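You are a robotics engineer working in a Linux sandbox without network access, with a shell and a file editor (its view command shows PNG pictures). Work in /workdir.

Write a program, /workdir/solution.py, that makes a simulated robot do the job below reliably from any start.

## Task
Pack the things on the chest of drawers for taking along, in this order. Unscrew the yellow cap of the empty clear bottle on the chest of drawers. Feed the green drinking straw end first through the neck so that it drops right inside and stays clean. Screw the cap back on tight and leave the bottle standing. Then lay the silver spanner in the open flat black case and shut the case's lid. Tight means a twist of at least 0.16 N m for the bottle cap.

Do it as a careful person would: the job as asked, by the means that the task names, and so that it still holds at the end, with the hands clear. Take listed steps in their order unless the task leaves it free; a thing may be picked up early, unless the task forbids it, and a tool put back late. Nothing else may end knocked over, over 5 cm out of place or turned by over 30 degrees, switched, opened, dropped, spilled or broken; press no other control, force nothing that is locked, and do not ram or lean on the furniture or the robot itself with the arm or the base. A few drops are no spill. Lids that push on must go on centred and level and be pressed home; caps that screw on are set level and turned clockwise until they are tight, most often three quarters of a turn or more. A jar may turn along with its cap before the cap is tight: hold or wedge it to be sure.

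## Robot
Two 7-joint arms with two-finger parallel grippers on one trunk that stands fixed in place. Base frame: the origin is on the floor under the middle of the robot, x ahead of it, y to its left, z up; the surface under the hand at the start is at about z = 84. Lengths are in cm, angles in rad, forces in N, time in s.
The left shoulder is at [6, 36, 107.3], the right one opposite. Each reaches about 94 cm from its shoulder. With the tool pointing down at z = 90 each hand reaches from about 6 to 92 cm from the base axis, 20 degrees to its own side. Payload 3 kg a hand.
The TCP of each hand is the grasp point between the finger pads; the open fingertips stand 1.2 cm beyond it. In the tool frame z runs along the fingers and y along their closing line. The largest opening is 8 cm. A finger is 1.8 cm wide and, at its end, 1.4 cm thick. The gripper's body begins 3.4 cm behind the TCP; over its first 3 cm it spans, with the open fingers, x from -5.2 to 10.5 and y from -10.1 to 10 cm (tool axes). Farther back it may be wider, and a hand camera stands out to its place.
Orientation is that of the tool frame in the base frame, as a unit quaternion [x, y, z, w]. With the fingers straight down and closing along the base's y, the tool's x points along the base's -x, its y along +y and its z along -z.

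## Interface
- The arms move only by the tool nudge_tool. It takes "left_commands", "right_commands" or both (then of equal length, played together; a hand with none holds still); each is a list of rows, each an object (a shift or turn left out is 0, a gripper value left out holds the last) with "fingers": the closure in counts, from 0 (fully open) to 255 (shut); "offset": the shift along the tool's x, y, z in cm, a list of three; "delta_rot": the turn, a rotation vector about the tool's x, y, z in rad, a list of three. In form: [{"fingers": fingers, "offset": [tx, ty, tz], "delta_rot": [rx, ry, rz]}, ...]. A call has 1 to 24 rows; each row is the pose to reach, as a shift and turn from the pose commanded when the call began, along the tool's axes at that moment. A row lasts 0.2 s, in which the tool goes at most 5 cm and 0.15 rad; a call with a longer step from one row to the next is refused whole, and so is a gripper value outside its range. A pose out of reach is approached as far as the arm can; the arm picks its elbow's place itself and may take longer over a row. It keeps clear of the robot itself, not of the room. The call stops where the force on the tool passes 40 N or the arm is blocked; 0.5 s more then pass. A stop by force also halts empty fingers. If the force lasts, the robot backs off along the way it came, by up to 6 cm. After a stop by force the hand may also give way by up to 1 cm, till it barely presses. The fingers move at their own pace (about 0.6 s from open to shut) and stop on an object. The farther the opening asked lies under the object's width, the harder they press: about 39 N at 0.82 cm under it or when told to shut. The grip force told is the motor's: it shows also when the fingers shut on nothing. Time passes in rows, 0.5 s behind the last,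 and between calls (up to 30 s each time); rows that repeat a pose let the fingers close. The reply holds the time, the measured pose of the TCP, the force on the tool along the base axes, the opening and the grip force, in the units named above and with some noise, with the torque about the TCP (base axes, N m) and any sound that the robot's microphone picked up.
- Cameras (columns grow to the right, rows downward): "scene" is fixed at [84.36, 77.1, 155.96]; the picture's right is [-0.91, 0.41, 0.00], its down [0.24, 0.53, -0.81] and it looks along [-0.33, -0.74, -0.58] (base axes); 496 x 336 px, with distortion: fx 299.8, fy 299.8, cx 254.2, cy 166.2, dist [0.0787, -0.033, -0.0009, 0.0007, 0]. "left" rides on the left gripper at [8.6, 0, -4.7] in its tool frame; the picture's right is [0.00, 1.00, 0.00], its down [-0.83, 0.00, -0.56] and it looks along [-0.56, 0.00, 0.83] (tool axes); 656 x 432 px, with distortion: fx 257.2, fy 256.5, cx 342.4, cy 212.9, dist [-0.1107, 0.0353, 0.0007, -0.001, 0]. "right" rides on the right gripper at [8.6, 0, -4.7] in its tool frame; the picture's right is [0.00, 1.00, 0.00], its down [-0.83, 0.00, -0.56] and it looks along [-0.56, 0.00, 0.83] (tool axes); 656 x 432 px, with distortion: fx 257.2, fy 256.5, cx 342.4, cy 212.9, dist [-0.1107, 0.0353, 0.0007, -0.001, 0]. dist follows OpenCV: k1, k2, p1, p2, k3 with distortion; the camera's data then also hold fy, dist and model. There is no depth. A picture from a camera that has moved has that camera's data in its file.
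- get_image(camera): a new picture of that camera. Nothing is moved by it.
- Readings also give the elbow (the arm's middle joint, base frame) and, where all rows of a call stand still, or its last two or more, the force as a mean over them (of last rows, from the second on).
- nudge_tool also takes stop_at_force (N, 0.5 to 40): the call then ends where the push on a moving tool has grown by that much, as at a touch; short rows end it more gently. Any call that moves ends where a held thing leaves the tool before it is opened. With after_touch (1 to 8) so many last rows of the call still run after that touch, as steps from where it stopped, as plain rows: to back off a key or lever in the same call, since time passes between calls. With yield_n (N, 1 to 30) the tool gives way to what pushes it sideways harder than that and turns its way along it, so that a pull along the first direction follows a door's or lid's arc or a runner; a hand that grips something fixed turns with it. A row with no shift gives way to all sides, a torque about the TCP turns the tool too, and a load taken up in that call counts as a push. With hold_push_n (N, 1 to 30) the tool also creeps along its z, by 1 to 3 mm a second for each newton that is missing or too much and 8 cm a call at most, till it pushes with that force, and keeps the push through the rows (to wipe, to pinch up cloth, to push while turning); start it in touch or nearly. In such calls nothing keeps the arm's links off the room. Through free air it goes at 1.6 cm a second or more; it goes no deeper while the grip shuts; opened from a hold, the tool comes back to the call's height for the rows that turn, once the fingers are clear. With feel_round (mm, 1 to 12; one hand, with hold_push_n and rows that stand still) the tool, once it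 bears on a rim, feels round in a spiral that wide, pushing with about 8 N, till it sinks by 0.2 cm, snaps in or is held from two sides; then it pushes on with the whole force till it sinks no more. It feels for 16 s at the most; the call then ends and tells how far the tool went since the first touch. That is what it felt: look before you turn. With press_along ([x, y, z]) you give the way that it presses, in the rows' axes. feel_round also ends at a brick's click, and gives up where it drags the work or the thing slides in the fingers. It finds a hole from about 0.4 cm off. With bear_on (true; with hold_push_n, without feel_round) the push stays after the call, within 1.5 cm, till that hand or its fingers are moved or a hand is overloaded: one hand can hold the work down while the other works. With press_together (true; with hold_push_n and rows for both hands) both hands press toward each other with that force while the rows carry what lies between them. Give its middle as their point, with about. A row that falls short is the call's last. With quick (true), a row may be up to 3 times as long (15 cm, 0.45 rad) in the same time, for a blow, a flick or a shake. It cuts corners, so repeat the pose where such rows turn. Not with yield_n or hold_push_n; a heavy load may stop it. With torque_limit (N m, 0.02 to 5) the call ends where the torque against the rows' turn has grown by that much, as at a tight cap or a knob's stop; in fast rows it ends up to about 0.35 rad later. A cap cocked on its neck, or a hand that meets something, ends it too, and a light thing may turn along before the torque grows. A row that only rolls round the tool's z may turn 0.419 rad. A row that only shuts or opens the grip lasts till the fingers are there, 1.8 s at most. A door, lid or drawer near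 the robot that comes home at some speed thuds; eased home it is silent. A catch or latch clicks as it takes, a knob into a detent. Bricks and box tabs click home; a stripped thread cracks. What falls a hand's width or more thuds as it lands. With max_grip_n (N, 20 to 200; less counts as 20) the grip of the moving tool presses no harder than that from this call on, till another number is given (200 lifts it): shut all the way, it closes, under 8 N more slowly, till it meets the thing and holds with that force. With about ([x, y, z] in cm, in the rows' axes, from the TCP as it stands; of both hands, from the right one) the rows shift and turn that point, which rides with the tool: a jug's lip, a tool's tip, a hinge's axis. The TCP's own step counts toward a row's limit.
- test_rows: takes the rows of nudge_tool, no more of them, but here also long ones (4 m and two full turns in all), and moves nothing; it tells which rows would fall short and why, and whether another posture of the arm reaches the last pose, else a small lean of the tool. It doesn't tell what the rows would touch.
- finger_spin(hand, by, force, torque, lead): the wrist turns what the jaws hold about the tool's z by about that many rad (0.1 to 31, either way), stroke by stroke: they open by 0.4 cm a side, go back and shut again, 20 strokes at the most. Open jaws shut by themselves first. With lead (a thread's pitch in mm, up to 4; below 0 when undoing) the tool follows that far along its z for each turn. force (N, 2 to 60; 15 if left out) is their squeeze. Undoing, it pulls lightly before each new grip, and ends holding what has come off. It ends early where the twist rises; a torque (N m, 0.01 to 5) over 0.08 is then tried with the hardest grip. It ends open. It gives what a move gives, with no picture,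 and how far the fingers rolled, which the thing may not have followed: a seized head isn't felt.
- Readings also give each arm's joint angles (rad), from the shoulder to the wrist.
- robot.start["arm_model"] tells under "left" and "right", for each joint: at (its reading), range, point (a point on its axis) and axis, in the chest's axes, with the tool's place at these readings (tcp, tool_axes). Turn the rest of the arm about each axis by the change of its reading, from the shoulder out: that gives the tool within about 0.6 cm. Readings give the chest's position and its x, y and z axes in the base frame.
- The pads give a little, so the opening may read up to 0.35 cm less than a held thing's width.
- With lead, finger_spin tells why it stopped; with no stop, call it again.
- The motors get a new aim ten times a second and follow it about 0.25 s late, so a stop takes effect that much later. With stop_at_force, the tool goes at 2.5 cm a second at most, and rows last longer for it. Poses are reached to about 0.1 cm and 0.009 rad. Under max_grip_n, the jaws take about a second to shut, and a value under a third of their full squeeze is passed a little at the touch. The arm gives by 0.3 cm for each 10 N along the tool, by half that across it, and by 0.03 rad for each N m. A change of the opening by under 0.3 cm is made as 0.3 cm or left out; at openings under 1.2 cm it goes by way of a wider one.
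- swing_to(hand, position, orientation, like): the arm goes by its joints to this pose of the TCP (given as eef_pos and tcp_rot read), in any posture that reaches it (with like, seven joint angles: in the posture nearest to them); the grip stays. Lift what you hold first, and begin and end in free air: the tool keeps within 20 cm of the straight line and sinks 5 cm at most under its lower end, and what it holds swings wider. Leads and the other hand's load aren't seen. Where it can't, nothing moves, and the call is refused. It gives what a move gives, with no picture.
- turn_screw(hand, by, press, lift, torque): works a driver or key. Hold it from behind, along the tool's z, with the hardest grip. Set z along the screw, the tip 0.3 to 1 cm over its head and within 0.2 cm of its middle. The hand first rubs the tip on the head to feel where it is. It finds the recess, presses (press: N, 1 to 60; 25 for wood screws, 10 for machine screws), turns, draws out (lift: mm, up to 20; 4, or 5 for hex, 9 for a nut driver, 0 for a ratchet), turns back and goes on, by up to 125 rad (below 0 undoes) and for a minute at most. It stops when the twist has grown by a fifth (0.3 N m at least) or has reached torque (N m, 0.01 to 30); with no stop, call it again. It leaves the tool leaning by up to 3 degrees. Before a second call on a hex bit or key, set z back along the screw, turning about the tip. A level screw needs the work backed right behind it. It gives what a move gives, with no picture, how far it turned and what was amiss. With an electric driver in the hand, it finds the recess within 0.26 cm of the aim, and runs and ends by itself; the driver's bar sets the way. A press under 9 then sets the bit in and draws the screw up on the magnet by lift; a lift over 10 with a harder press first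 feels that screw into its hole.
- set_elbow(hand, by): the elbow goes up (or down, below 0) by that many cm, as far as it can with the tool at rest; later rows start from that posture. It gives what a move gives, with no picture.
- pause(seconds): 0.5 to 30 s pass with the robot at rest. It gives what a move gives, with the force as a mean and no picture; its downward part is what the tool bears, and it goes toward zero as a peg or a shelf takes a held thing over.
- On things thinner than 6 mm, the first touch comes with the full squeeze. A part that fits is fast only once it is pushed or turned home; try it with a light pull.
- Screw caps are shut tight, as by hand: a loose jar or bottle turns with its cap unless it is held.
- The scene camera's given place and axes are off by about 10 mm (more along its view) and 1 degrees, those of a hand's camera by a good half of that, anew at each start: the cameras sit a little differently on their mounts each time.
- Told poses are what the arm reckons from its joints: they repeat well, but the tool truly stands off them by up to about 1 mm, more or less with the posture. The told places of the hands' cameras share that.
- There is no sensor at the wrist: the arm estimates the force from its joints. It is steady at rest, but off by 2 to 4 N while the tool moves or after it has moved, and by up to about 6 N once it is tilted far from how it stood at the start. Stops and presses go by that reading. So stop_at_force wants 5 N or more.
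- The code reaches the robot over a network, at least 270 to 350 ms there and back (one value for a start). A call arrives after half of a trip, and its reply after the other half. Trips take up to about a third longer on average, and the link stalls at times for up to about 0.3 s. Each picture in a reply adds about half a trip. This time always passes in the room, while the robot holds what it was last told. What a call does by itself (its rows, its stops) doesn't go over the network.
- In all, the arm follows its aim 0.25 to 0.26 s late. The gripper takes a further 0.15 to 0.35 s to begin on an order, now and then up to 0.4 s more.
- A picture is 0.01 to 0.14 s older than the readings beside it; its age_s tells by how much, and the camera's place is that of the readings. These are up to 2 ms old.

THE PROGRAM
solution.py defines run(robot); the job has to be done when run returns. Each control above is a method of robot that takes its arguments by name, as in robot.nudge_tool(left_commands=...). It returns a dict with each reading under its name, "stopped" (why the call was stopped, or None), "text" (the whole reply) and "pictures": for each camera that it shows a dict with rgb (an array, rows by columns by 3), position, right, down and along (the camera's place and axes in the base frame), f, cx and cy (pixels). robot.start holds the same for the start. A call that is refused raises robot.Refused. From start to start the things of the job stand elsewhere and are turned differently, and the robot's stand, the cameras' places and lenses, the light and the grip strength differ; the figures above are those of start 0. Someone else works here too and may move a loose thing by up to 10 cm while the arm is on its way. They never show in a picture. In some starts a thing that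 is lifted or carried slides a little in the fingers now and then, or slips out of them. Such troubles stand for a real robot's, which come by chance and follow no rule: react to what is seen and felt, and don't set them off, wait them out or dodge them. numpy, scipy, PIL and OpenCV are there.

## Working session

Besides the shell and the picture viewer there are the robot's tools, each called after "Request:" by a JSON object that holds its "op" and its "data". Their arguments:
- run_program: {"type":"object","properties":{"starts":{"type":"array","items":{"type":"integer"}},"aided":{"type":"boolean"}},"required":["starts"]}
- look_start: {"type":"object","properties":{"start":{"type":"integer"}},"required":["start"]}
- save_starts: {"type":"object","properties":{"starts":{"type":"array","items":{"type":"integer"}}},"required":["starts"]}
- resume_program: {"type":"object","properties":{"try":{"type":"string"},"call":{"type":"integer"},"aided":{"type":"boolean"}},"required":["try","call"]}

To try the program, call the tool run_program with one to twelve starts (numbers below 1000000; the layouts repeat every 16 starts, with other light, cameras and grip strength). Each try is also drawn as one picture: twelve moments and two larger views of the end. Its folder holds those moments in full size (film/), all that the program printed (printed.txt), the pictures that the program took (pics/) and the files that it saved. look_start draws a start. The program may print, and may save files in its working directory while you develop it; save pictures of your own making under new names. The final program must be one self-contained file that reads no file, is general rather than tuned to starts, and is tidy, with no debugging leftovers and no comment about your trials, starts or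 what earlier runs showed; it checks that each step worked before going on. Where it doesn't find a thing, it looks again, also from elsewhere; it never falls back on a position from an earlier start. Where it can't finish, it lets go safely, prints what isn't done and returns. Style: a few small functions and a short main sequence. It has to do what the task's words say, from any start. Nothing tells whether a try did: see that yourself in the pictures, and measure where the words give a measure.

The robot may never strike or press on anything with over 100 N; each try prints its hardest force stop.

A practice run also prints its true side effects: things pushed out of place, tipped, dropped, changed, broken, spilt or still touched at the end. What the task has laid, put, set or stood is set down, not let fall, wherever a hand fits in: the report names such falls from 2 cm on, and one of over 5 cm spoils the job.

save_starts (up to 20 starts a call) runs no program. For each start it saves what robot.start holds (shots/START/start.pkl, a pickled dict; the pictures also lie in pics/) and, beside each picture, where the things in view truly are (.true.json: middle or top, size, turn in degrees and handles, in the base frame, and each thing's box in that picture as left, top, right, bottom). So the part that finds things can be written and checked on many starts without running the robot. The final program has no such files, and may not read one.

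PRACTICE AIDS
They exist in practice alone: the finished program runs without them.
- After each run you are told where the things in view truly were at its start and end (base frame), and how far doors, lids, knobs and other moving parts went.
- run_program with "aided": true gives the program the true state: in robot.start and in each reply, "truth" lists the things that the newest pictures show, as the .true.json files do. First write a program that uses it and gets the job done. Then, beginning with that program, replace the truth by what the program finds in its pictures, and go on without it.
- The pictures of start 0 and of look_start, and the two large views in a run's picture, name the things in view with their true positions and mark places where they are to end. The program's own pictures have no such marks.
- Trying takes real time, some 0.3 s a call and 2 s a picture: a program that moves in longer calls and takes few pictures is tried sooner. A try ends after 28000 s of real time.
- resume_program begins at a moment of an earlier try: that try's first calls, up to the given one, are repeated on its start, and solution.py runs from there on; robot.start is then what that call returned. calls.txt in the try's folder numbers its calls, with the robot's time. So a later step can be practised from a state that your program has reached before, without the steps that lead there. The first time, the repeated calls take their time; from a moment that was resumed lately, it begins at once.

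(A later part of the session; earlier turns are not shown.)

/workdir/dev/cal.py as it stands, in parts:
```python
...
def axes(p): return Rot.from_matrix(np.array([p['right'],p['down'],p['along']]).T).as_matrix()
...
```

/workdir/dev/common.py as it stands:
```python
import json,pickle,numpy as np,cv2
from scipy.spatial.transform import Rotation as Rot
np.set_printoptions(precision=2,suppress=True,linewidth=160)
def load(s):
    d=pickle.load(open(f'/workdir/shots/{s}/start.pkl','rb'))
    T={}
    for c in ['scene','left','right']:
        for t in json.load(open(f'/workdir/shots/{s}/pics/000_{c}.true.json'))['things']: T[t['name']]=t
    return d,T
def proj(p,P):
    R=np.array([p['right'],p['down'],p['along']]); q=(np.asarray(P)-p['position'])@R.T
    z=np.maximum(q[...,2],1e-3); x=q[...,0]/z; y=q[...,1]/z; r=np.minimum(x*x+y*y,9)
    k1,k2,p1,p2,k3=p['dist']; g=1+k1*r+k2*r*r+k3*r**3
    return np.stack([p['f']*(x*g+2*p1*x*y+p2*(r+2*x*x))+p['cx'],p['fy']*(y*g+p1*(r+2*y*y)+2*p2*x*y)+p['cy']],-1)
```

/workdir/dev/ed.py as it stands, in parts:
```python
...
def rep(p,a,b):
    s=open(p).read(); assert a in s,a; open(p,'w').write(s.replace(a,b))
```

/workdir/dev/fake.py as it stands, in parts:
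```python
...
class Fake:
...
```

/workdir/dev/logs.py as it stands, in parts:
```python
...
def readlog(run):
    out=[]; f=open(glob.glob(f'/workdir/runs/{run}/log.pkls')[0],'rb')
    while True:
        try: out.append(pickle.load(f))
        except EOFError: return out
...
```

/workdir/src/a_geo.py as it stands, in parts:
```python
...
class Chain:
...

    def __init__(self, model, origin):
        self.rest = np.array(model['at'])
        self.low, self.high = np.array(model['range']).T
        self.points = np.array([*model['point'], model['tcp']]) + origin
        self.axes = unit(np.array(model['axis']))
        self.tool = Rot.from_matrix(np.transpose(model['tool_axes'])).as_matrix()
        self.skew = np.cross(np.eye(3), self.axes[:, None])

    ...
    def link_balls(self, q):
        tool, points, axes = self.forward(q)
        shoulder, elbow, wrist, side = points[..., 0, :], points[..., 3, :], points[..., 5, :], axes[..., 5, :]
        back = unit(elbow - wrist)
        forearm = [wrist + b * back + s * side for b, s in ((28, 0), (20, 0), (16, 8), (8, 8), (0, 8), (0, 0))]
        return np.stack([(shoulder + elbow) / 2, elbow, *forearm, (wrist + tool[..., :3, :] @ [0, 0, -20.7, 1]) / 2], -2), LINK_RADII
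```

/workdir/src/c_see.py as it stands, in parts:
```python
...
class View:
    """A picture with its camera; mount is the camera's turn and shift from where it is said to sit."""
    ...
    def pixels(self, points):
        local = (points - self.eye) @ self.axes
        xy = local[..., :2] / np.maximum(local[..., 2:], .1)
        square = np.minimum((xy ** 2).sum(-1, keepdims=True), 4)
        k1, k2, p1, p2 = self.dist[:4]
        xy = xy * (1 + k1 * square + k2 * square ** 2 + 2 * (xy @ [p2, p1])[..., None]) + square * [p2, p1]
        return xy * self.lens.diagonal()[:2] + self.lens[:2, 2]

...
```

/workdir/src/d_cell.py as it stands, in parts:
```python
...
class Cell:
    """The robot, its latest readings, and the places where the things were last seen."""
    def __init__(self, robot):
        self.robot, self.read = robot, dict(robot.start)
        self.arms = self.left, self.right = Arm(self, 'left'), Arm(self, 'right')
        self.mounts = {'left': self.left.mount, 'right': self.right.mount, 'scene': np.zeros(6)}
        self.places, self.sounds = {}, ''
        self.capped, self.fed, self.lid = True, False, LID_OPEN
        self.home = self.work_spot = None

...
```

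```bash
cd /workdir && cat src/f_job.py; cat dev/dbg.py dev/build.sh dev/tr.sh dev/ed.py; ls; ls dev
```

```text
# ---------------------------------------------------------------- standing the bottle within reach

def free_room(cell, spots, *skip):
    """How far spots on the top are from its edge and from the things on it."""
    column = spots[..., None, :] * [1, 1, 0] + np.outer(TOP + np.array([1, 11, 21]), UP)
    things = cell.things('chest', *skip) + lid_solids(cell.places['case'], 0.)
    return np.minimum(gap(column, 0, things), 20 - cell.overhang(spots, 20))


def free_track(cell, spot):
    """The shifts that take the bottle round the tall things, and if it can be the flat ones, to a spot; or None."""
    start = at(cell.places['bottle'], 0)
    bends = np.vstack([(start + spot) / 2, cell.anywhere(3)])
    points = np.concatenate([np.linspace(start, bends, 12), np.linspace(bends, spot, 12)])
    room = free_room(cell, points, 'bottle', 'straw', 'spanner')
    costs = norm(bends - start) + norm(spot - bends) + 2 * np.maximum(6 - free_room(cell, points, 'bottle'), 0).sum(0)
    costs[room.min(0) < min(4.5, room[0, 0] - .3, room[-1, 0] - .3)] = np.inf
    return [0 * start, bends[costs.argmin()] - start, spot - start] if np.isfinite(costs.min()) else None


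def carry_bottle(cell, spot):
    """Stand the bottle at a spot; False if no hand has a way there."""
    track = free_track(cell, spot)
    arm = track and free_arm(cell, carry_ways(track))
    if not arm:
        return False
    grasp, *path, _ = approach(cell, arm, carry_ways(track))
    start, back = cell.places['bottle'], (arm.retreat[-1] - grasp)[:3, 3]
    arm.move(grasp)
    check(2.2 < arm.grip(255, 25) < 3.6, 'the hand has missed the bottle')
    arm.holds, cell.home = 'bottle', start if cell.home is None else cell.home
    try:
        arm.move(*path, step=1.5)
        arm.touch(2.1)
    finally:
        cell.places['bottle'] = at(start + arm.pos - grasp[:3, 3], 0)
        arm.retreat = [shifted(arm.pose, back)]
    arm.let_go()
    cell.look_again(arm, 'bottle')
    return True


def workable(cell, spot):
    """Whether both hands could do the rest of their work with the bottle standing here."""
    needs = [(cell.right, cap_ways()), (cell.left, hold_ways())]
    if not cell.fed:
        needs += [(cell.left, feed_ways()), (cell.left, straw_ways())][:1 if cell.left.holds == 'straw' else 2]
    real, cell.places['bottle'] = cell.places['bottle'], spot
    good = gap(at(spot, CAP + 8)[None], 13.5, cell.things('bottle')) > 0 and all(
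        (choice := choose(cell, arm, options, alone=True)) and choice.room > 1 for arm, options in needs)
    cell.places['bottle'] = real
    return good


def make_workable(cell):
    """Stand the bottle elsewhere if the hands cannot work on it where it is."""
    bottle = cell.places['bottle']
    if cell.work_spot is not None and norm(bottle - cell.work_spot) < 1.5:
        return
    if not workable(cell, bottle):
        spots = cell.anywhere(2)
        room = free_room(cell, spots, 'bottle')
        stretch = np.maximum(norm(spots - at(cell.right.shoulder, 0)) - 68, 0)
        costs = stretch - 1.5 * np.minimum(room, 10) + .15 * norm(spots - bottle) + RNG.uniform(0, 2, len(spots))
        spots = [spots[i] for i in np.argsort(costs) if room[i] > 5.5][:40]
        check(any(workable(cell, spot) and carry_bottle(cell, spot) for spot in spots), 'the bottle cannot be brought within reach')
    cell.work_spot = cell.places['bottle']


def put_bottle_back(cell):
    if cell.home is not None and norm(cell.places['bottle'] - cell.home) > 2.5:
        spots = cell.home + np.insert(np.vstack([(0, 0), ring(1.5, 8), ring(3, 8)]), 2, 0, axis=1)
        spots = spots[np.argsort(.2 * norm(spots - cell.home) - np.minimum(free_room(cell, spots, 'bottle'), 4.5))]
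        check(any(carry_bottle(cell, spot) for spot in spots[:5]), 'the bottle cannot be put back')


# ---------------------------------------------------------------- the cap

def hold_bottle(cell):
    """Hold the bottle from the side with the left hand; gives the hand's heading."""
    left = cell.left
    make_workable(cell)
    if not cell.right.holds or not choose(cell, left, hold_ways()):
        cell.right.park()
    left.move(*approach(cell, left, hold_ways()))
    check(5 < left.grip(255, 20) < 6.6, 'the left hand has missed the bottle')
    left.holds, across = 'bottle', left.pose[:3, 1]
    cell.places['bottle'] = at(cell.places['bottle'] + across * (at(left.pos - cell.places['bottle'], 0) @ across), 0)
    return bearing(left.pose[:3, 2])


def spin(cell, by, force, **options):
    """Turn the cap until the wrist stops by itself; gives the reason and the angle."""
    rolled = 0
    for more in (0, 15, 30):
        reply = cell.call('finger_spin', hand='right', by=by, force=force + more, lead=3 * int(np.sign(by)), **options)
        rolled += abs(reply['fingers rolled'])
        if reply['stopped']:
            break
    return str(reply['stopped']), rolled


def twist_off(cell):
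    right = cell.right
    stopped, _ = spin(cell, -12, 30)
    check('come off' in stopped and 2.6 < right.width < 3.4, f'the cap has not come off ({stopped})')
    cell.capped = False
    right.take('cap', np.array([[0, 0, .6, 1.7]]))
    right.lift(4.5)


def unscrew_cap(cell):
    if cell.capped:
        above, = approach(cell, cell.right, cap_ways(hold_bottle(cell)))
        cell.right.move(shifted(above, (CAP_GRIP - above[2, 3]) * UP))
        twist_off(cell)


def screw_cap_on(cell):
    right = cell.right
    right.move(*approach(cell, right, cap_ways(hold_bottle(cell))))
    check(right.touch(2.5), 'the cap has not met the neck')
    if right.pos[2] > CAP_GRIP + .9:
        cell.call('nudge_tool', right_commands=[{}] * 2, hold_push_n=6, feel_round=5)
    stopped, rolled = spin(cell, 12, 25, torque=.4)
    right.holds, right.load, cell.capped = None, NOTHING, True
    if not ('torque' in stopped and rolled > 3 and right.pos[2] < CAP_GRIP + .4):
        twist_off(cell)
        raise Trouble(f'the cap has not run home ({stopped})')
    right.let_go()
    cell.left.let_go()
    cell.look_again(right, 'bottle', [right.picture(), cell.left.picture()])


# ---------------------------------------------------------------- the straw

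def take_rod(cell, arm, name, length, radius):
    """Note that the hand holds a long thing, with balls along it from its near end to its far end, and lift it."""
    to_tool = np.linalg.inv(arm.pose) @ stand(cell.places[name])
    ends = sorted([(to_tool @ [x, 0, TOP + .35, 1])[:3] for x in (length / 2, -length / 2)], key=norm)
    arm.take(name, np.insert(np.linspace(*ends, 12), 3, radius, axis=1))
    arm.lift(8, step=1.5)


def pinch(arm):
    """Close on the straw just enough to hold it: a harder grip would crush it."""
    for closure in (235, 235, 235, 236, 236, 236):
        arm.grip(215)
        if arm.grip(closure) <= .62:
            return
    raise Trouble('the fingers do not close on the straw')


def sight_straw(arm, views, tip, direction):
    """The tip and direction, in the tool's frame, of a straw that two views show near the expected line."""
    rot, pos = arm.pose[:3, :3], arm.pos
    eyes, bundles = [(view.eye - pos) @ rot for view in views], [view.rays('green') @ rot for view in views]
    for tolerance in (5, 1.5, .7):
        normals = []
        for eye, rays in zip(eyes, bundles):
            across = np.cross(rays, direction)
            along = (np.cross(tip - eye, rays) * across).sum(1) / norm(across) ** 2
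            near = (np.abs(unit(across) @ (eye - tip)) < tolerance) & (along > -STRAW_LENGTH) & (along < 4 + tolerance)
            check(near.sum() > 40, 'the straw is not to be seen in the hand')
            normals.append(np.linalg.svd(rays[near], full_matrices=False)[2][2])
        line = unit(np.cross(*normals))
        tip = tip + np.percentile(along[near], 99.5) * direction
        direction = line * np.sign(line @ direction)
        tip = np.linalg.solve([*normals, direction], [*np.sum(np.multiply(normals, eyes), 1), direction @ tip])
    return tip, direction


def watch_neck(cell):
    """Set the right camera beside the neck, across the left hand's way; gives the headings that it can guide."""
    left, neck = cell.left, at(cell.places['bottle'], NECK + 3)
    plans = [choose(cell, left, options, alone=True) for options in (feed_ways(), straw_ways())]
    check(plans[0], 'the left hand cannot bring the straw over the bottle')
    avoid = [part for plan in plans if plan for q in plan.postures for part in left.solids(q)]
    sides = HEADINGS[plans[0].index] - bearing(cell.right.shoulder - neck) + np.array([1, -1]) * np.pi / 2
    view = cell.right.look(neck, sides, .5, 0, 30, [*avoid, solid(neck + 10 * UP, (0, 0, 18), 8)])
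    return HEADINGS[np.abs(np.cos(HEADINGS - bearing(neck - view.eye))) < .6]


def straw_is_in(cell, views):
    """Whether a straw shows within the bottle's body, and none over its neck."""
    axis = at(cell.places['bottle'], 0)
    inside = axis + grid(*[np.linspace(-2.6, 2.6, 21)] * 2, TOP + np.array([4, 7, 10, 13, 16])).reshape(-1, 5, 3)
    over = axis + grid(*[np.linspace(-1, 1, 9)] * 2, [NECK + 2.5])
    return (max(np.median(view.sample(view.cue('greenish'), inside).max(0)) for view in views) > .5
            and min(view.sample(view.cue('green'), over).max() for view in views) < .5)


def feed_straw(cell):
    left, right = cell.arms
    make_workable(cell)
    headings = watch_neck(cell)
    if left.holds == 'bottle':
        left.let_go()
        cell.look_again(left, 'bottle', [left.picture(), right.picture()])
    if not left.holds:
        left.move(*approach(cell, left, straw_ways()))
        pinch(left)
        take_rod(cell, left, 'straw', STRAW_LENGTH, .5)
    tip, direction = left.load[-1, :3], unit(left.load[-1, :3] - left.load[0, :3])
    choice = choose(cell, left, feed_ways(tip, direction, headings))
    check(choice, 'the left hand cannot bring the straw over the bottle')
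    left.travel(choice.postures[0])
    for height in (NECK + 1.2, NECK - 2.5):
        views = [left.picture(), right.picture()]
        tip, direction = sight_straw(left, views, tip, direction)
        cell.look_again(right, 'bottle', views[1:])
        left.move(stand(cell.places['bottle']) @ feed_pose(tip, direction, headings[choice.index], height), step=1)
        left.retreat = [shifted(left.pose, (NECK + 4.5 - height) * UP)]
    left.lift(STRAW_DROP + 2 * abs(direction[2]) - left.pos[2], step=1)
    left.opening, left.retreat = 3.3, [shifted(left.pose, 3 * UP), shifted(left.pose, 5 * UP - 8 * left.pose[:3, 2])]
    left.let_go()
    cell.fed = straw_is_in(cell, [left.picture(), right.picture()])
    check(cell.fed, 'the straw is not in the bottle')
    del cell.places['straw']


# ---------------------------------------------------------------- the spanner and the case

def pick_spanner(cell):
    for lean in (0, -.3, .3, -.6, .6):
        if arm := free_arm(cell, spanner_ways(lean), lay_ways(lean, 0)):
            break
    path = approach(cell, arm, spanner_ways(lean))
    arm.move(*path)
    check(.6 < arm.grip(255) < 1.6, 'the hand has missed the spanner')
    take_rod(cell, arm, 'spanner', SPANNER_LENGTH - 1.5, 1.1)
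    return arm


def lay_spanner(cell):
    arm = next((arm for arm in cell.arms if arm.holds == 'spanner'), None) or pick_spanner(cell)
    middle, axis = arm.load[:, :3].mean(0), unit(arm.load[-1, :3] - arm.load[0, :3])
    lean = np.arctan(axis[2] / axis[0])
    arm.move(*approach(cell, arm, lay_ways(-lean, middle[0])))
    check(arm.touch(2.6) and arm.width > .6, 'the spanner has not met the floor of the case')
    cell.places['spanner'] = at(arm.pos + arm.pose[:3, :3] @ middle, bearing(arm.pose[:3, :3] @ axis))
    arm.lift(.2)
    arm.let_go()
    cell.look_again(arm, 'spanner')
    ends = placed(grid((-6.5, 6.5), [0]), cell.places['spanner']) - cell.places['case'][:2]
    check((np.abs(ends @ yawed(cell.places['case'][2])[:2, :2]) < CASE).all(), 'the spanner is not in the case')
    del cell.places['spanner']


def pull_case(cell):
    """Make room for the fingers behind the lid."""
    arm = free_arm(cell, pull_ways())
    *path, up = approach(cell, arm, pull_ways())
    arm.move(*path, step=1)
    cell.places['case'] = cell.places['case'] - 3.7 * yawed(cell.places['case'][2])[:, 1]
    arm.retreat = [up, shifted(up, 7 * UP)]
    arm.withdraw()
    cell.look_again(arm, 'case')


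def lower_lid(cell):
    options = lid_ways(cell.lid)
    if not free_arm(cell, options):
        pull_case(cell)
    arm = free_arm(cell, options)
    path = approach(cell, arm, options)
    cell.sounds = ''
    arm.move(*path, step=1)
    arm.retreat, cell.lid = [], .04
    arm.lift(6)


def shut_lid(cell):
    if cell.lid > .3:
        lower_lid(cell)
    arm = free_arm(cell, press_ways())
    approach(cell, arm, press_ways())
    arm.lift(-2.5)
    for force in (8, 16, 25, 33):
        check(arm.touch(2.5, force), 'the lid is not under the fingers')
        if 'click' in cell.sounds:
            break
        arm.lift(.7)
    check('click' in cell.sounds, 'the lid has not clicked shut')
    arm.withdraw()


# ---------------------------------------------------------------- the job

def recover(cell):
    """After a trouble: draw the hands back, and look for whatever has left them."""
    for arm in (cell.right, cell.left):
        name = arm.holds
        if name in ('cap', 'spanner') and arm.width < .4:
            arm.let_go()
            cell.search(arm, name)
        elif arm.retreat and name in (None, 'bottle'):
            arm.let_go()
        else:
            arm.withdraw()


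def attempt(cell, step):
    """Do a step, beginning it anew after each trouble; tells whether it was done."""
    for again in range(5):
        try:
            if again:
                recover(cell)
            step(cell)
            return True
        except (Trouble, cell.robot.Refused) as trouble:
            print(f'{step.__name__}: {trouble}')
    return False


def run(robot):
    cell = Cell(robot)
    steps = [survey, unscrew_cap, feed_straw, screw_cap_on, put_bottle_back, lay_spanner, shut_lid]
    for k, step in enumerate(steps):
        if not attempt(cell, step):
            print('Not done:', ', '.join(step.__name__ for step in steps[k:]))
            return
    print('Done.')


# ================================================================ debugging add-on
import pickle, time as _time
np.set_printoptions(precision=2, suppress=True, linewidth=200)
LOG, TRUTH = [], {}
_call, _view = Cell.call, Cell.view
def _dcall(self, control, **a):
    try: r = _call(self, control, **a)
    except self.robot.Refused as e:
        open('trace.txt', 'a').write(f'REFUSED {control} {str(e)[:200]}\n'); raise
    side = a.get('hand') or ('left' if 'left_commands' in a or a.get('camera') == 'left' else 'right')
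    import sys; f = sys._getframe(1); names = []
    while f and f.f_code.co_name != 'run': names.append(f.f_code.co_name); f = f.f_back
    extra = {k: v for k, v in r.items() if not k.startswith(('left', 'right', 'chest')) and k not in ('t', 'text', 'pictures', 'truth') and v}
    opts = {k: v for k, v in a.items() if k not in ('hand', 'position', 'orientation', 'like') and 'commands' not in k}
    self.n = getattr(self, 'n', 0) + 1; reply, r = r, self.read
    open('trace.txt', 'a').write(f"{self.n} t{r['t']} {'<'.join(n for n in names if n[0] != '<')[:60]} {side[0].upper()} {opts or ''} {r[side + '_eef_pos']} F{r[side + '_wrist_force']} w{r[side + '_width']} g{r[side + '_grip_force']} {extra or ''}"
        + (f" dq{np.abs(np.array(a['like']) - r[side + '_joint angles']).max():.2f}" if 'like' in a else '') + (f' pic{len(LOG)}' if control == 'get_image' else '') + '\n')
    return reply
def _dview(self, camera, reply):
    v = _view(self, camera, reply)
    import sys; f = sys._getframe(1); names = []
    while f and f.f_code.co_name != 'run': names.append(f.f_code.co_name); f = f.f_back
    for t in reply.get('truth', []): TRUTH[t['name'] + ('/top' if 'top' in t else '')] = dict(t, t=self.read['t'])
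    LOG.append(dict(cam=camera, tag='<'.join(n for n in names[1:] if n[0] != '<' and n != 'picture')[:40], pic=reply['pictures'][camera], balls=v.robot_balls, mount=v.mount.copy(),
                    truth=dict(TRUTH), places=dict(self.places), lid=self.lid, read={k: x for k, x in self.read.items() if k not in ('pictures', 'truth', 'text')}))
    pickle.dump(LOG[-1], open('log.pkls', 'ab'))
    LOG[-1] = None
    return v
Cell.call, Cell.view = _dcall, _dview
#!/bin/bash
# build.sh [extra files...] : solution.py = src parts + extras
cd /workdir; cat src/*.py "$@" > solution.py; python -c "import ast;ast.parse(open('solution.py').read())"; wc -l solution.py
#!/bin/bash
# tr.sh RUN from to : compact trace
awk -v a=$2 -v b=$3 '$1=="REFUSED"{if(p)print substr($0,1,90);next} {p=($1>=a&&$1<=b)} p' /workdir/runs/$1/trace.txt | sed -e 's/<attempt//; s/<attemp\b//; s/, the commanded.*//; s/; the commanded pose.*//' -e "s/{'camera': '[a-z]*'} //; s/'//g; s/stopped in row/row/; s/the force on the tool changed by as much as was asked/FORCE/; s/, /,/g" | sed -E "s/(move|swing|picture|grip|lift|travel)<(picture<|travel<|lift<)?/\1</; s/\{max_grip_n: 200\} //" | cut -c1-${4:-190}
import os; os.chdir('/workdir/src')
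A,B,C,D,E,F='a_geo.py b_arm.py c_see.py d_cell.py e_ways.py f_job.py'.split()
def sub(p,a,b,new):
    s=open(p).read(); i=s.index(a); j=s.index(b,i) if b else len(s); open(p,'w').write(s[:i]+new+s[j:])
def rep(p,a,b):
    s=open(p).read(); assert a in s,a; open(p,'w').write(s.replace(a,b))
dev
pics
runs
shots
solution.py
src
start0
build.sh
c1.py
c2.py
cal.py
common.py
dbg.py
e1.py
e2.py
e3.py
e4.py
e5.py
e6.py
ed.py
err.py
fake.py
kin.py
lay.png
lay.py
lib0.py
logs.py
m0.png
m1.png
m2.png
m3.png
mont.py
ov.py
ovb.py
plan.py
s.png
sheet.py
t1.py
t14.py
t_blk.py
t_chest.py
t_conf.py
t_cue.py
t_dbg.py
t_det.py
t_det2.py
t_det3.py
t_green.py
t_lean.py
t_plan.py
t_sight.py
t_survey.py
t_ways.py
tab.py
tr.sh
x_survey.py
z.py
```

```bash
cd /workdir; ls runs | tail -30; cat dev/err.py dev/logs.py dev/t_plan.py dev/fake.py dev/t_blk.py
```

```text
010_start0
011_start0
012_start0
014_start1
014_start10
014_start13
014_start7
015_start0
015_start11
015_start12
015_start14
015_start15
015_start2
015_start3
015_start4
015_start5
015_start6
015_start8
015_start9
016_start0
016_start7
016_start8
017_start1
017_start2
017_start3
017_start4
017_start5
017_start6
017_start7
017_start9
from t_det import truth_place,err
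from logs import *
log=readlog(sys.argv[1]); idx=eval(sys.argv[2]) if len(sys.argv)>2 else range(15,len(log))
for i in idx:
    l=log[i]; nxt=log[min(i+1,len(log)-1)]; out=f"{i} t{l['read']['t']:.0f} {l['cam'][0]} {l['tag'][:30]:30}"
    for n in('bottle','straw','spanner','case'):
        if n in nxt['places']:
            try: out+=f" {n[:3]} {truth_place(l['truth'],n)[:2].round(1)} e{norm(err(n,nxt['places'][n],l['truth'])[:2]):.1f}"
            except Exception: pass
    print(out)
import pickle,glob,sys
sys.path.insert(0,'/workdir/dev')
exec(''.join(open(f).read() for f in sorted(glob.glob('/workdir/src/*.py'))))
np.set_printoptions(precision=2,suppress=True,linewidth=200)
def readlog(run):
    out=[]; f=open(glob.glob(f'/workdir/runs/{run}/log.pkls')[0],'rb')
    while True:
        try: out.append(pickle.load(f))
        except EOFError: return out
def mkviews(log,mounts=None,chest=None):
    if mounts is None:
        mounts={l['cam']:l['mount'] for l in log}
    V=[View(l['pic'],mounts[l['cam']],l['balls']) for l in log]
    chest=log[-1]['places']['chest'] if chest is None else chest
    for v in V: v.learn_wood(chest)
    return V
def sheet(ims,cols=3,w=656,gamma=.75,name='/workdir/dev/s.png'):
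    h=w*ims[0].shape[0]//ims[0].shape[1]
    ims=[cv2.resize(i,(w,h),interpolation=cv2.INTER_AREA if w<i.shape[1] else cv2.INTER_CUBIC) for i in ims]
    while len(ims)%cols: ims.append(np.zeros_like(ims[0]))
    im=np.vstack([np.hstack(ims[i:i+cols]) for i in range(0,len(ims),cols)])
    cv2.imwrite(name,(255*(im/255)**gamma).astype(np.uint8))
def label(im,t):
    im=np.ascontiguousarray(im); cv2.putText(im,t,(5,22),0,.7,(0,255,255),2); return im
if __name__=='__main__':
    log=readlog(sys.argv[1]); idx=eval(sys.argv[2]) if len(sys.argv)>2 else range(len(log))
    sheet([label(log[i]['pic']['rgb'][:,:,::-1],f"{i} {log[i]['cam'][0]} {log[i]['tag']}") for i in idx],int(sys.argv[3]) if len(sys.argv)>3 else 3,int(sys.argv[4]) if len(sys.argv)>4 else 600)
from logs import *
from fake import *
import time,sys
Cell.still_there=lambda s,a,n,v=None: True
Arm.picture=lambda s: None
Arm.grip=lambda s,c,f=200: (s.cell.call('nudge_tool',**{s.side+'_commands':[{'fingers':min(c,155)}]}),3.)[1]
Arm.touch=lambda s,d,f=5: s.lift(-1)
for n in eval(sys.argv[1]):
    r=Fake(n,Chain); c=Cell(r); c.places=true_places(r.T); t=time.time(); b=c.places['bottle'].copy()
    try: make_workable(c); print(n,b,'->',c.places['bottle'],'chest frame',((c.places['bottle']-c.places['straw'])[:2]@yawed(c.places['chest'][2])[:2,:2]).round(0),workable(c,c.places['bottle']),f'{time.time()-t:.1f}s',r.t)
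    except Trouble as e: print(n,e,time.time()-t)
"""Kinematic stand-in for the robot, for checking the planner offline."""
import sys; sys.path.insert(0,'/workdir/dev')
from common import load
import numpy as np
from scipy.spatial.transform import Rotation as Rot
class Fake:
    class Refused(Exception): pass
    def __init__(s,n,Chain):
        s.start,s.T=load(n); s.ch={k:Chain(s.start['arm_model'][k],np.array(s.start['chest position'])) for k in('left','right')}
        s.q={k:np.array(s.start[k+'_joint angles']) for k in s.ch}; s.w={k:8. for k in s.ch}; s.t=0; s.swings=0; s.hook=None
    def reply(s,**kw):
        r=dict(t=round(s.t,1),stopped=None,text='',pictures=s.start['pictures'])
        for k in s.ch:
            M=s.ch[k].forward(s.q[k])[0]; p,R=M[:3,3],M[:3,:3]
            r.update({k+'_eef_pos':p.round(2).tolist(),k+'_tcp_rot':Rot.from_matrix(R).as_quat().tolist(),k+'_joint angles':s.q[k].tolist(),k+'_width':s.w[k],k+'_grip_force':0,k+'_wrist_force':[0,0,0]})
        r.update(kw); return r
    def get_image(s,camera): s.t+=.5; return s.reply()
    def swing_to(s,hand,position,orientation,like): s.q[hand]=np.array(like); s.t+=2.2; s.swings+=1; return s.reply()
    def nudge_tool(s,left_commands=None,right_commands=None,**kw):
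        k='left' if left_commands else 'right'; rows=left_commands or right_commands; M=s.ch[k].forward(s.q[k])[0]; p,R=M[:3,3],M[:3,:3]
        for row in rows:
            D=np.eye(4); D[:3,3]=row.get('offset',[0,0,0]); D[:3,:3]=Rot.from_rotvec(row.get('delta_rot',[0,0,0])).as_matrix(); q,ok=s.ch[k].inverse(M@D,s.q[k][None],10,.02)
            if not ok[0]: print('      (row short)',k,p.round())
            s.q[k]=q[0]; s.t+=.2
            if 'fingers' in row: s.w[k]=8*(1-row['fingers']/255)
        s.t+=.8; return s.reply()

def true_places(T):
    a=np.radians(T['drinking straw']['yaw']-180); u=np.array([np.cos(a),np.sin(a)]); v=np.array([-u[1],u[0]]); o=np.array(T['drinking straw']['centre'][:2])
    c=T['tool case']; P=lambda x,y:np.r_[x.get('top',x.get('centre'))[:2],y]
    return dict(chest=np.r_[o+10.9*u-10.2*v,a],fan=np.r_[o+13.6*u+13.1*v,a],bottle=P(T['empty bottle'],0),straw=np.r_[o,a+np.pi/2],spanner=P(T['spanner'],np.radians(T['spanner']['yaw'])),case=P(c,np.radians(c['yaw'])))
from logs import *
from fake import *
log=readlog('017_start3'); r=Fake(3,Chain); c=Cell(r); P=log[23]['places']
for i in (22,23,25):
    q=np.array(log[i]['read']['left_joint angles']); B,R=c.left.chain.link_balls(q); tool,pts,ax=c.left.chain.forward(q)
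    print(i,q,tool[:3,3],[round(float(gap(b[None],x,bottle_solids(P['bottle']))),1) for b,x in zip(B,R)])
    back=unit(pts[3]-pts[5]); side=ax[5]; n=at(P['bottle'],NECK)-pts[5]; print('   neck rel wrist: back',n@back,'side',n@side,'third',n@np.cross(back,side), 'wrist',pts[5],'elbow',pts[3])
```

```bash
cd /workdir && cat runs/017_start3/printed.txt | head -20; dev/tr.sh 017_start3 50 100 230; cd dev; python t_blk.py
```

```text
feed_straw: stopped in row 4 (left hand): the arm was blocked (forearm on something outside); the commanded pose is now the measured one
feed_straw: stopped in row 4 (left hand): the arm was blocked (forearm on something outside); the commanded pose is now the measured one
feed_straw: stopped in row 4 (left hand): the arm was blocked (forearm on something outside); the commanded pose is now the measured one
feed_straw: stopped in row 4 (left hand): the force on the tool passed its limit at 40 N (the readings are from after the stop); the commanded pose is now the measured one
feed_straw: stopped in row 4 (left hand): the arm was blocked (forearm on something outside); the commanded pose is now the measured one
Not done: feed_straw, screw_cap_on, put_bottle_back, lay_spanner, shut_lid
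50 t129.3 move<withdraw<let_go<feed_straw L  [61.34,22.25,100.9] F[-1.4,-3.9,-1.2] w7.99 g0.1 
51 t129.3 picture<feed_straw L [61.34,22.25,100.9] F[-1.4,-3.9,-1.2] w7.99 g0.1  pic20
52 t129.3 picture<feed_straw R [65.37,0.36,123.53] F[-1.2,-1.1,-2.4] w3.02 g34.8  pic21
53 t133.7 swing<approach<feed_straw L  [44.91,34.73,106.56] F[0.2,-1.3,-3.6] w7.99 g0.2  dq0.01
54 t136.8 swing<approach<feed_straw L  [30.22,29.85,147.01] F[-0.7,-1.0,-0.6] w7.99 g0.1  dq0.01
55 t140.4 swing<approach<feed_straw L  [71.8,15.08,97.37] F[-0.1,-1.8,-0.1] w7.99 g0.1  dq0.02
56 t142.1 move<approach<feed_straw L  [71.91,15.15,97.27] F[-0.8,-0.6,-0.6] w2.52 g0.0 
57 t142.1 picture<look_again<approach<feed_straw L [71.91,15.15,97.27] F[-0.8,-0.6,-0.6] w2.52 g0.0  pic22
58 t144.6 move<approach<feed_straw L  [72.19,15.21,90.63] F[-0.4,-0.4,0.3] w2.52 g0.1 {stopped: row 4 (left hand): the arm was blocked (forearm on something outside)
59 t146.7 swing<look<watch_neck<feed_straw R  [64.02,-7.38,125.3] F[-1.8,-1.4,-0.2] w3.02 g34.9 {hardest press of base,trunk or arm so far: 40 N,stops so far: 1} dq0.02
60 t146.7 picture<look<watch_neck<feed_straw R [64.02,-7.38,125.3] F[-1.8,-1.4,-0.2] w3.02 g34.9  pic23
61 t148.6 swing<approach<feed_straw L  [71.93,15.47,97.28] F[-0.7,-1.3,0.0] w2.52 g0.1 {hardest press of base,trunk or arm so far: 40 N,stops so far: 1} dq0.01
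62 t149.6 move<approach<feed_straw L  [71.83,15.33,97.36] F[0.7,-0.3,-0.4] w2.52 g0.1 {hardest press of base,trunk or arm so far: 40 N,stops so far: 1}
63 t149.6 picture<look_again<approach<feed_straw L [71.83,15.33,97.36] F[0.7,-0.3,-0.4] w2.52 g0.1  pic24
64 t152.3 move<approach<feed_straw L  [72.23,15.15,90.59] F[-0.5,-1.0,0.0] w2.52 g0.0 {stopped: row 4 (left hand): the arm was blocked (forearm on something outside)
65 t154.9 swing<look<watch_neck<feed_straw R  [64.5,-2.79,125.84] F[-1.4,-1.5,-2.2] w3.02 g34.4 {hardest press of base,trunk or arm so far: 42 N,stops so far: 2} dq0.04
66 t156.3 swing<look<watch_neck<feed_straw R  [65.22,-0.38,124.28] F[-3.7,-1.1,-0.3] w3.02 g34.6 {hardest press of base,trunk or arm so far: 42 N,stops so far: 2} dq0.02
67 t157.8 swing<look<watch_neck<feed_straw R  [66.31,-0.94,120.51] F[-1.6,-1.2,1.0] w3.02 g34.6 {hardest press of base,trunk or arm so far: 42 N,stops so far: 2} dq0.04
68 t157.8 picture<look<watch_neck<feed_straw R [66.31,-0.94,120.51] F[-1.6,-1.2,1.0] w3.02 g34.6  pic25
69 t159.6 swing<approach<feed_straw L  [71.88,15.37,97.36] F[0.8,-0.7,-1.6] w2.52 g0.0 {hardest press of base,trunk or arm so far: 42 N,stops so far: 2} dq0.01
70 t160.7 move<approach<feed_straw L  [71.87,15.32,97.23] F[-0.1,-2.2,-1.2] w2.52 g0.1 {hardest press of base,trunk or arm so far: 42 N,stops so far: 2}
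71 t160.7 picture<look_again<approach<feed_straw L [71.87,15.32,97.23] F[-0.1,-2.2,-1.2] w2.52 g0.1  pic26
72 t163.3 move<approach<feed_straw L  [72.16,15.13,90.64] F[-0.4,-1.4,0.8] w2.52 g0.0 {stopped: row 4 (left hand): the arm was blocked (forearm on something outside)
73 t164.9 swing<look<watch_neck<feed_straw R  [65.79,-1.4,123.17] F[-1.4,-2.9,-1.2] w3.02 g34.8 {hardest press of base,trunk or arm so far: 45 N,stops so far: 3} dq0.01
74 t164.9 picture<look<watch_neck<feed_straw R [65.79,-1.4,123.17] F[-1.4,-2.9,-1.2] w3.02 g34.8  pic27
75 t166.8 swing<approach<feed_straw L  [71.91,15.5,97.4] F[-1.5,-1.5,-1.5] w2.52 g0.0 {hardest press of base,trunk or arm so far: 45 N,stops so far: 3} dq0.01
76 t167.8 move<approach<feed_straw L  [71.84,15.37,97.21] F[-0.7,-1.0,1.0] w2.52 g0.1 {hardest press of base,trunk or arm so far: 45 N,stops so far: 3}
77 t167.8 picture<look_again<approach<feed_straw L [71.84,15.37,97.21] F[-0.7,-1.0,1.0] w2.52 g0.1  pic28
78 t170.2 move<approach<feed_straw L  [71.92,15.22,90.67] F[0.2,-0.3,0.6] w2.52 g0.0 {stopped: row 4 (left hand): the force on the tool passed its limit at 40 N (the readings are from after the stop)
79 t174.8 swing<look<watch_neck<feed_straw R  [42.87,7.29,124.89] F[0.6,-0.8,-1.8] w3.02 g34.6 {hardest press of base,trunk or arm so far: 45 N,stops so far: 4,the hardest at 40 N} dq0.02
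80 t174.8 picture<look<watch_neck<feed_straw R [42.87,7.29,124.89] F[0.6,-0.8,-1.8] w3.02 g34.6  pic29
81 t176.6 swing<approach<feed_straw L  [71.9,15.33,97.36] F[-0.4,-0.6,-0.1] w2.52 g0.1 {hardest press of base,trunk or arm so far: 45 N,stops so far: 4,the hardest at 40 N} dq0.01
82 t177.7 move<approach<feed_straw L  [71.93,15.29,97.31] F[-0.4,-0.4,-0.5] w2.52 g0.1 {hardest press of base,trunk or arm so far: 45 N,stops so far: 4,the hardest at 40 N}
83 t177.7 picture<look_again<approach<feed_straw L [71.93,15.29,97.31] F[-0.4,-0.4,-0.5] w2.52 g0.1  pic30
84 t180.3 move<approach<feed_straw L  [72.21,15.23,90.39] F[-0.8,-0.9,0.8] w2.52 g0.1 {stopped: row 4 (left hand): the arm was blocked (forearm on something outside)
22 [ 0.11  0.54  0.24  1.57 -0.15  1.04  1.18] [71.91 15.2  97.19] [37.9, 31.9, 24.5, 18.2, 20.4, 16.2, 14.3, 8.2, 9.4]
   neck rel wrist: back -1.180829751178364 side -8.675504421071402 third 11.614561814388798 wrist [ 63.79  18.51 117.9 ] elbow [ 28.85  31.57 130.21]
23 [ 0.12  0.63  0.22  1.62 -0.16  0.9   1.18] [72.25 15.18 90.65] [36.7, 29.3, 21.6, 14.8, 17.4, 13.0, 11.3, 3.7, 5.3]
   neck rel wrist: back 0.18741564055540555 side -8.907569377888825 third 5.274791571358685 wrist [ 63.86  18.73 111.21] elbow [ 30.7   31.27 128.14]
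25 [ 0.13  0.62  0.21  1.62 -0.15  0.89  1.19] [72.21 15.11 90.61] [36.8, 29.4, 21.6, 14.8, 17.4, 12.9, 11.2, 3.5, 5.2]
   neck rel wrist: back 0.08107614004464322 side -8.788517676140966 third 5.172112334588657 wrist [ 63.68  18.72 111.1 ] elbow [ 30.58  31.1  128.25]
```

```bash
cd /workdir && python - <<'E'
import pickle,numpy as np
np.set_printoptions(precision=2,suppress=True)
s=pickle.load(open('shots/0/start.pkl','rb'))
for k in('left','right'):
    m=s['arm_model'][k]
    print(k)
    for a,b,c,d in zip(m['at'],m['range'],m['point'],m['axis']): print(a,b,c,d)
    print(m['tcp'],m['tool_axes'])
E
ls runs/017_start3 runs/017_start3/film; grep -l "forearm\|upper arm\|elbow" runs/*/trace.txt runs/*/calls.txt 2>/dev/null | head
```

```text
left
0.27629 [-2.86234, 2.86234] [6.0, 36.0, 0.0] [0.0, 0.0, -1.0]
-0.22061 [-1.72788, 1.72788] [6.0, 36.0, 0.0] [0.2729, 0.9621, 0.0]
0.15045 [-2.86234, 2.86234] [-0.65, 37.89, 30.83] [0.2105, -0.0597, -0.9758]
1.4947 [0.10472, 3.03687] [6.67, 34.52, 32.62] [0.4105, 0.9113, 0.0328]
0.03543 [-2.86234, 2.86234] [37.74, 19.84, 51.64] [-0.8687, 0.4018, -0.2898]
1.86454 [-0.57596, 3.12414] [37.74, 19.84, 51.64] [0.4201, 0.9075, -0.001]
0.43145 [-3.64774, 2.07694] [45.72, 16.14, 40.94] [0.0001, 0.0011, 1.0]
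[45.72, 16.12, 30.94] [[-1.0, 0.0021, 0.0001], [0.0021, 1.0, -0.0011], [-0.0001, -0.0011, -1.0]]
right
0.23684 [-2.86234, 2.86234] [6.0, -36.0, 0.0] [0.0, 0.0, 1.0]
-0.17994 [-1.72788, 1.72788] [6.0, -36.0, 0.0] [-0.2346, 0.9721, 0.0]
0.1014 [-2.86234, 2.86234] [0.5, -37.33, 31.09] [-0.174, -0.042, 0.9838]
1.57202 [0.10472, 3.03687] [8.15, -34.62, 32.56] [-0.3303, 0.9437, -0.0181]
0.0199 [-2.86234, 2.86234] [42.36, -22.36, 47.47] [0.9279, 0.3281, 0.1769]
1.74934 [-0.57596, 3.12414] [42.36, -22.36, 47.47] [-0.3337, 0.9427, 0.0015]
0.34139 [-3.64774, 2.07694] [50.64, -19.41, 36.76] [-0.0011, 0.0012, -1.0]
[50.63, -19.4, 26.76] [[-1.0, 0.0011, 0.0011], [0.0011, 1.0, 0.0012], [-0.0011, 0.0012, -1.0]]
runs/017_start3:
calls.txt
film
film.png
log.pkls
pics
printed.txt
solution.py
trace.txt

runs/017_start3/film:
00_0s.png
01_7s.png
02_21s.png
03_33s.png
04_45s.png
05_70s.png
06_76s.png
07_120s.png
08_137s.png
09_152s.png
10_170s.png
11_180s.png
runs/017_start3/trace.txt
```

View /workdir/runs/017_start3/film/09_152s.png

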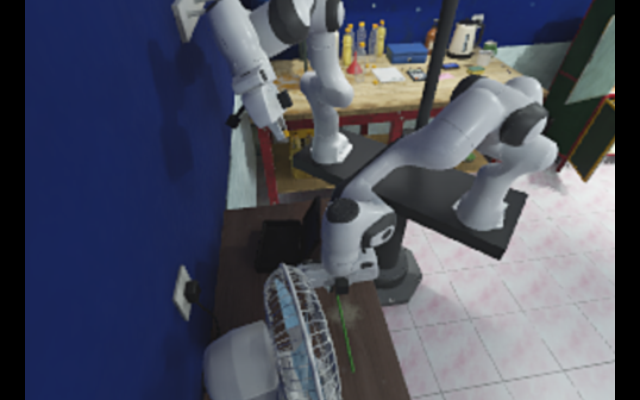

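View /workdir/runs/017_start3/film/00_0s.png

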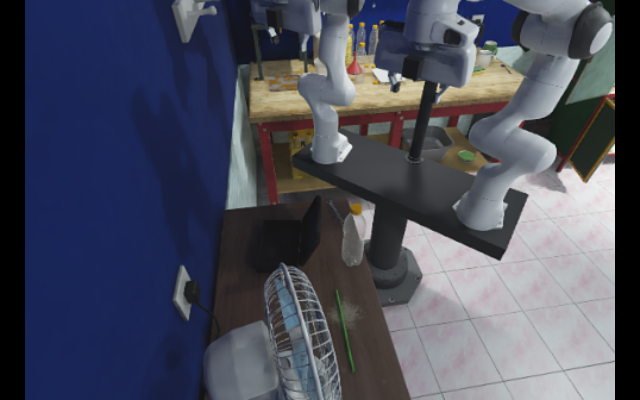

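```bash
cd /workdir/dev && cat > t_link.py <<'E'
from logs import *
from fake import *
import re
def over(run,film,pic,start):
    log=readlog(run); r=Fake(start,Chain); c=Cell(r); c.read.update(log[pic]['read'])
    sc=[l for l in log if l['cam']=='scene'][0]
    v=View(sc['pic'],np.zeros(6),None)
    im=cv2.imread(glob.glob(f'/workdir/runs/{run}/film/{film}*')[0]); im=cv2.resize(im,None,fx=2,fy=2,interpolation=cv2.INTER_CUBIC)
    k=400/336*2
    for arm,col in zip(c.arms,((0,255,0),(0,0,255))):
        B,R=arm.chain.link_balls(arm.q)
        for b,x in zip(B,R):
            p=v.pixels(b)*k+[50,0]; d=(b-v.eye)@v.axes[:,2]
            cv2.circle(im,tuple(int(a) for a in p),int(x/d*300*k),col,1)
    return im
if __name__=='__main__':
    ims=[over(*a) for a in eval(sys.argv[1])]
    cv2.imwrite('s.png',np.vstack(ims))
E
ls ../runs/017_start4/film; python - <<'E'
from logs import *
for i,l in enumerate(readlog('017_start4')): print(i,l['cam'][0],round(l['read']['t']),l['tag'][:20],end=' | ')
E
```

```text
00_0s.png
01_6s.png
02_28s.png
03_41s.png
04_72s.png
05_117s.png
06_142s.png
07_160s.png
08_188s.png
09_256s.png
10_303s.png
11_329s.png
0 l 0 survey<attempt | 1 r 0 survey<attempt | 2 s 0 survey<attempt | 3 r 6 look<survey<attempt | 4 r 10 look<survey<attempt | 5 r 13 look<survey<attempt | 6 r 16 look<survey<attempt | 7 r 18 look<survey<attempt | 8 r 22 look<survey<attempt | 9 l 30 look<survey<attempt | 10 l 37 look<survey<attempt | 11 l 41 look<survey<attempt | 12 l 44 look<survey<attempt | 13 l 46 look<survey<attempt | 14 l 50 look<survey<attempt | 15 l 68 look_again<approach< | 16 l 70 look_again<approach< | 17 r 79 look_again<approach< | 18 r 81 look_again<approach< | 19 r 124 look<watch_neck<feed | 20 l 128 feed_straw<attempt | 21 r 128 feed_straw<attempt | 22 l 140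 look_again<approach< | 23 l 142 look_again<approach< | 24 l 159 feed_straw<attempt | 25 r 159 feed_straw<attempt | 26 l 162 feed_straw<attempt | 27 r 162 feed_straw<attempt | 28 l 171 feed_straw<attempt | 29 r 171 feed_straw<attempt | 30 l 182 look_again<approach< | 31 l 184 look_again<approach< | 32 r 192 look_again<approach< | 33 r 194 look_again<approach< | 34 r 264 screw_cap_on<attempt | 35 l 264 screw_cap_on<attempt | 36 r 276 look_again<approach< | 37 r 279 look_again<approach< | 38 r 288 look_again<approach< | 39 r 290 look_again<approach< | 40 r 299 look_again<lay_spann | 41 r 304 look_again<approach< | 42 r 306 look_again<approach< | 43 r 319 look_again<approach< | 44 r 322 look_again<approach< | 
```

View /workdir/runs/017_start4/film.png

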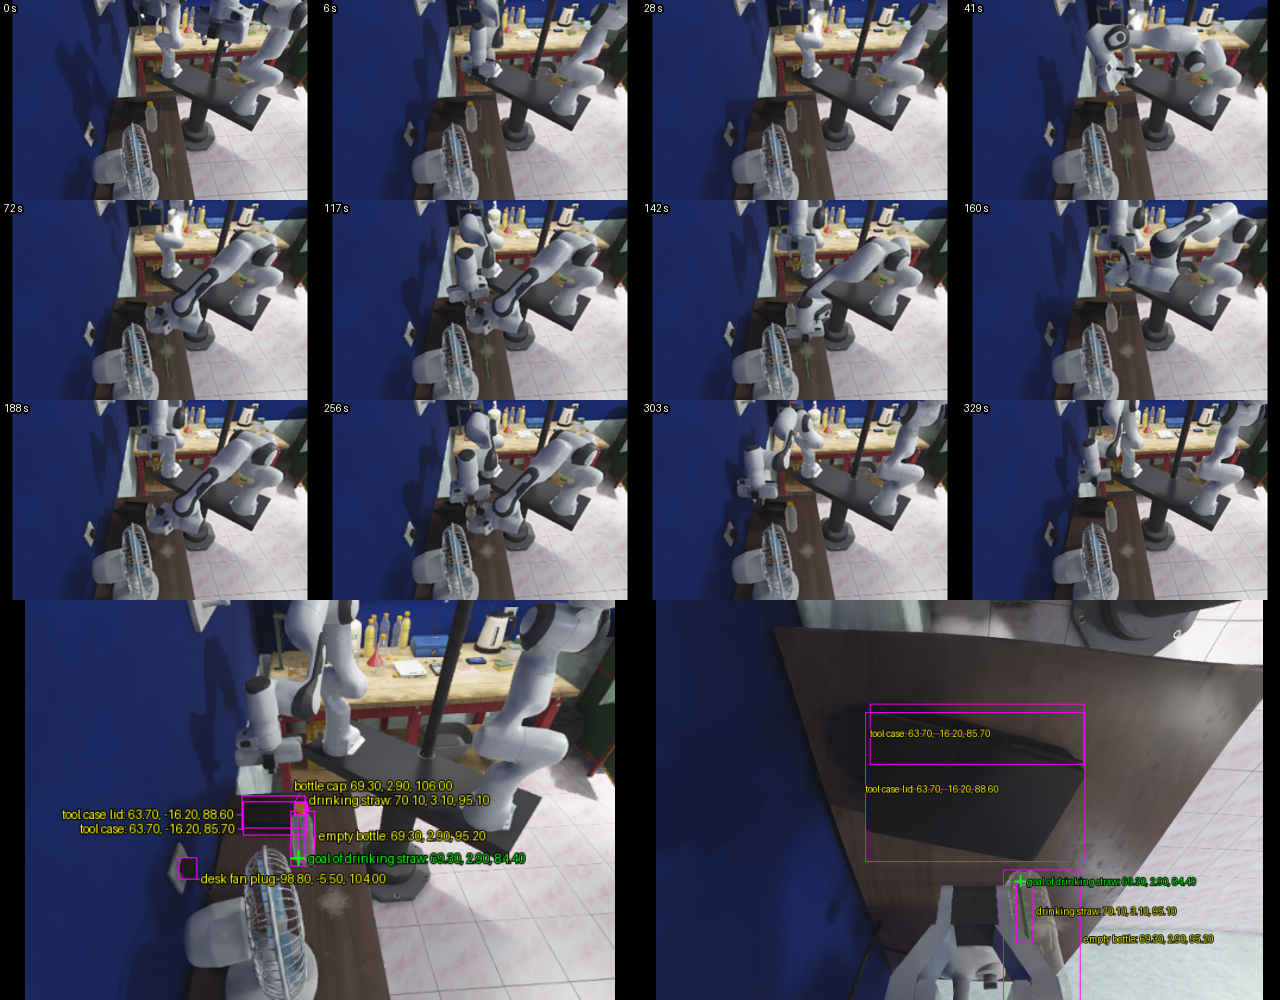

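```bash
cd /workdir/dev && python - <<'E'
from ed import *
rep(A,"""    def __init__(self, model, origin):
        self.rest = np.array(model['at'])""","""    def __init__(self, model, origin):
        self.inward = -np.sign(model['point'][0][1])
        self.rest = np.array(model['at'])""")
rep(A,"points[..., 5, :], axes[..., 5, :]","points[..., 5, :], self.inward * axes[..., 5, :]")
E
python t_link.py "[('017_start3','09',23,3),('017_start4','10',41,4)]"
```

```text
(no output)
```

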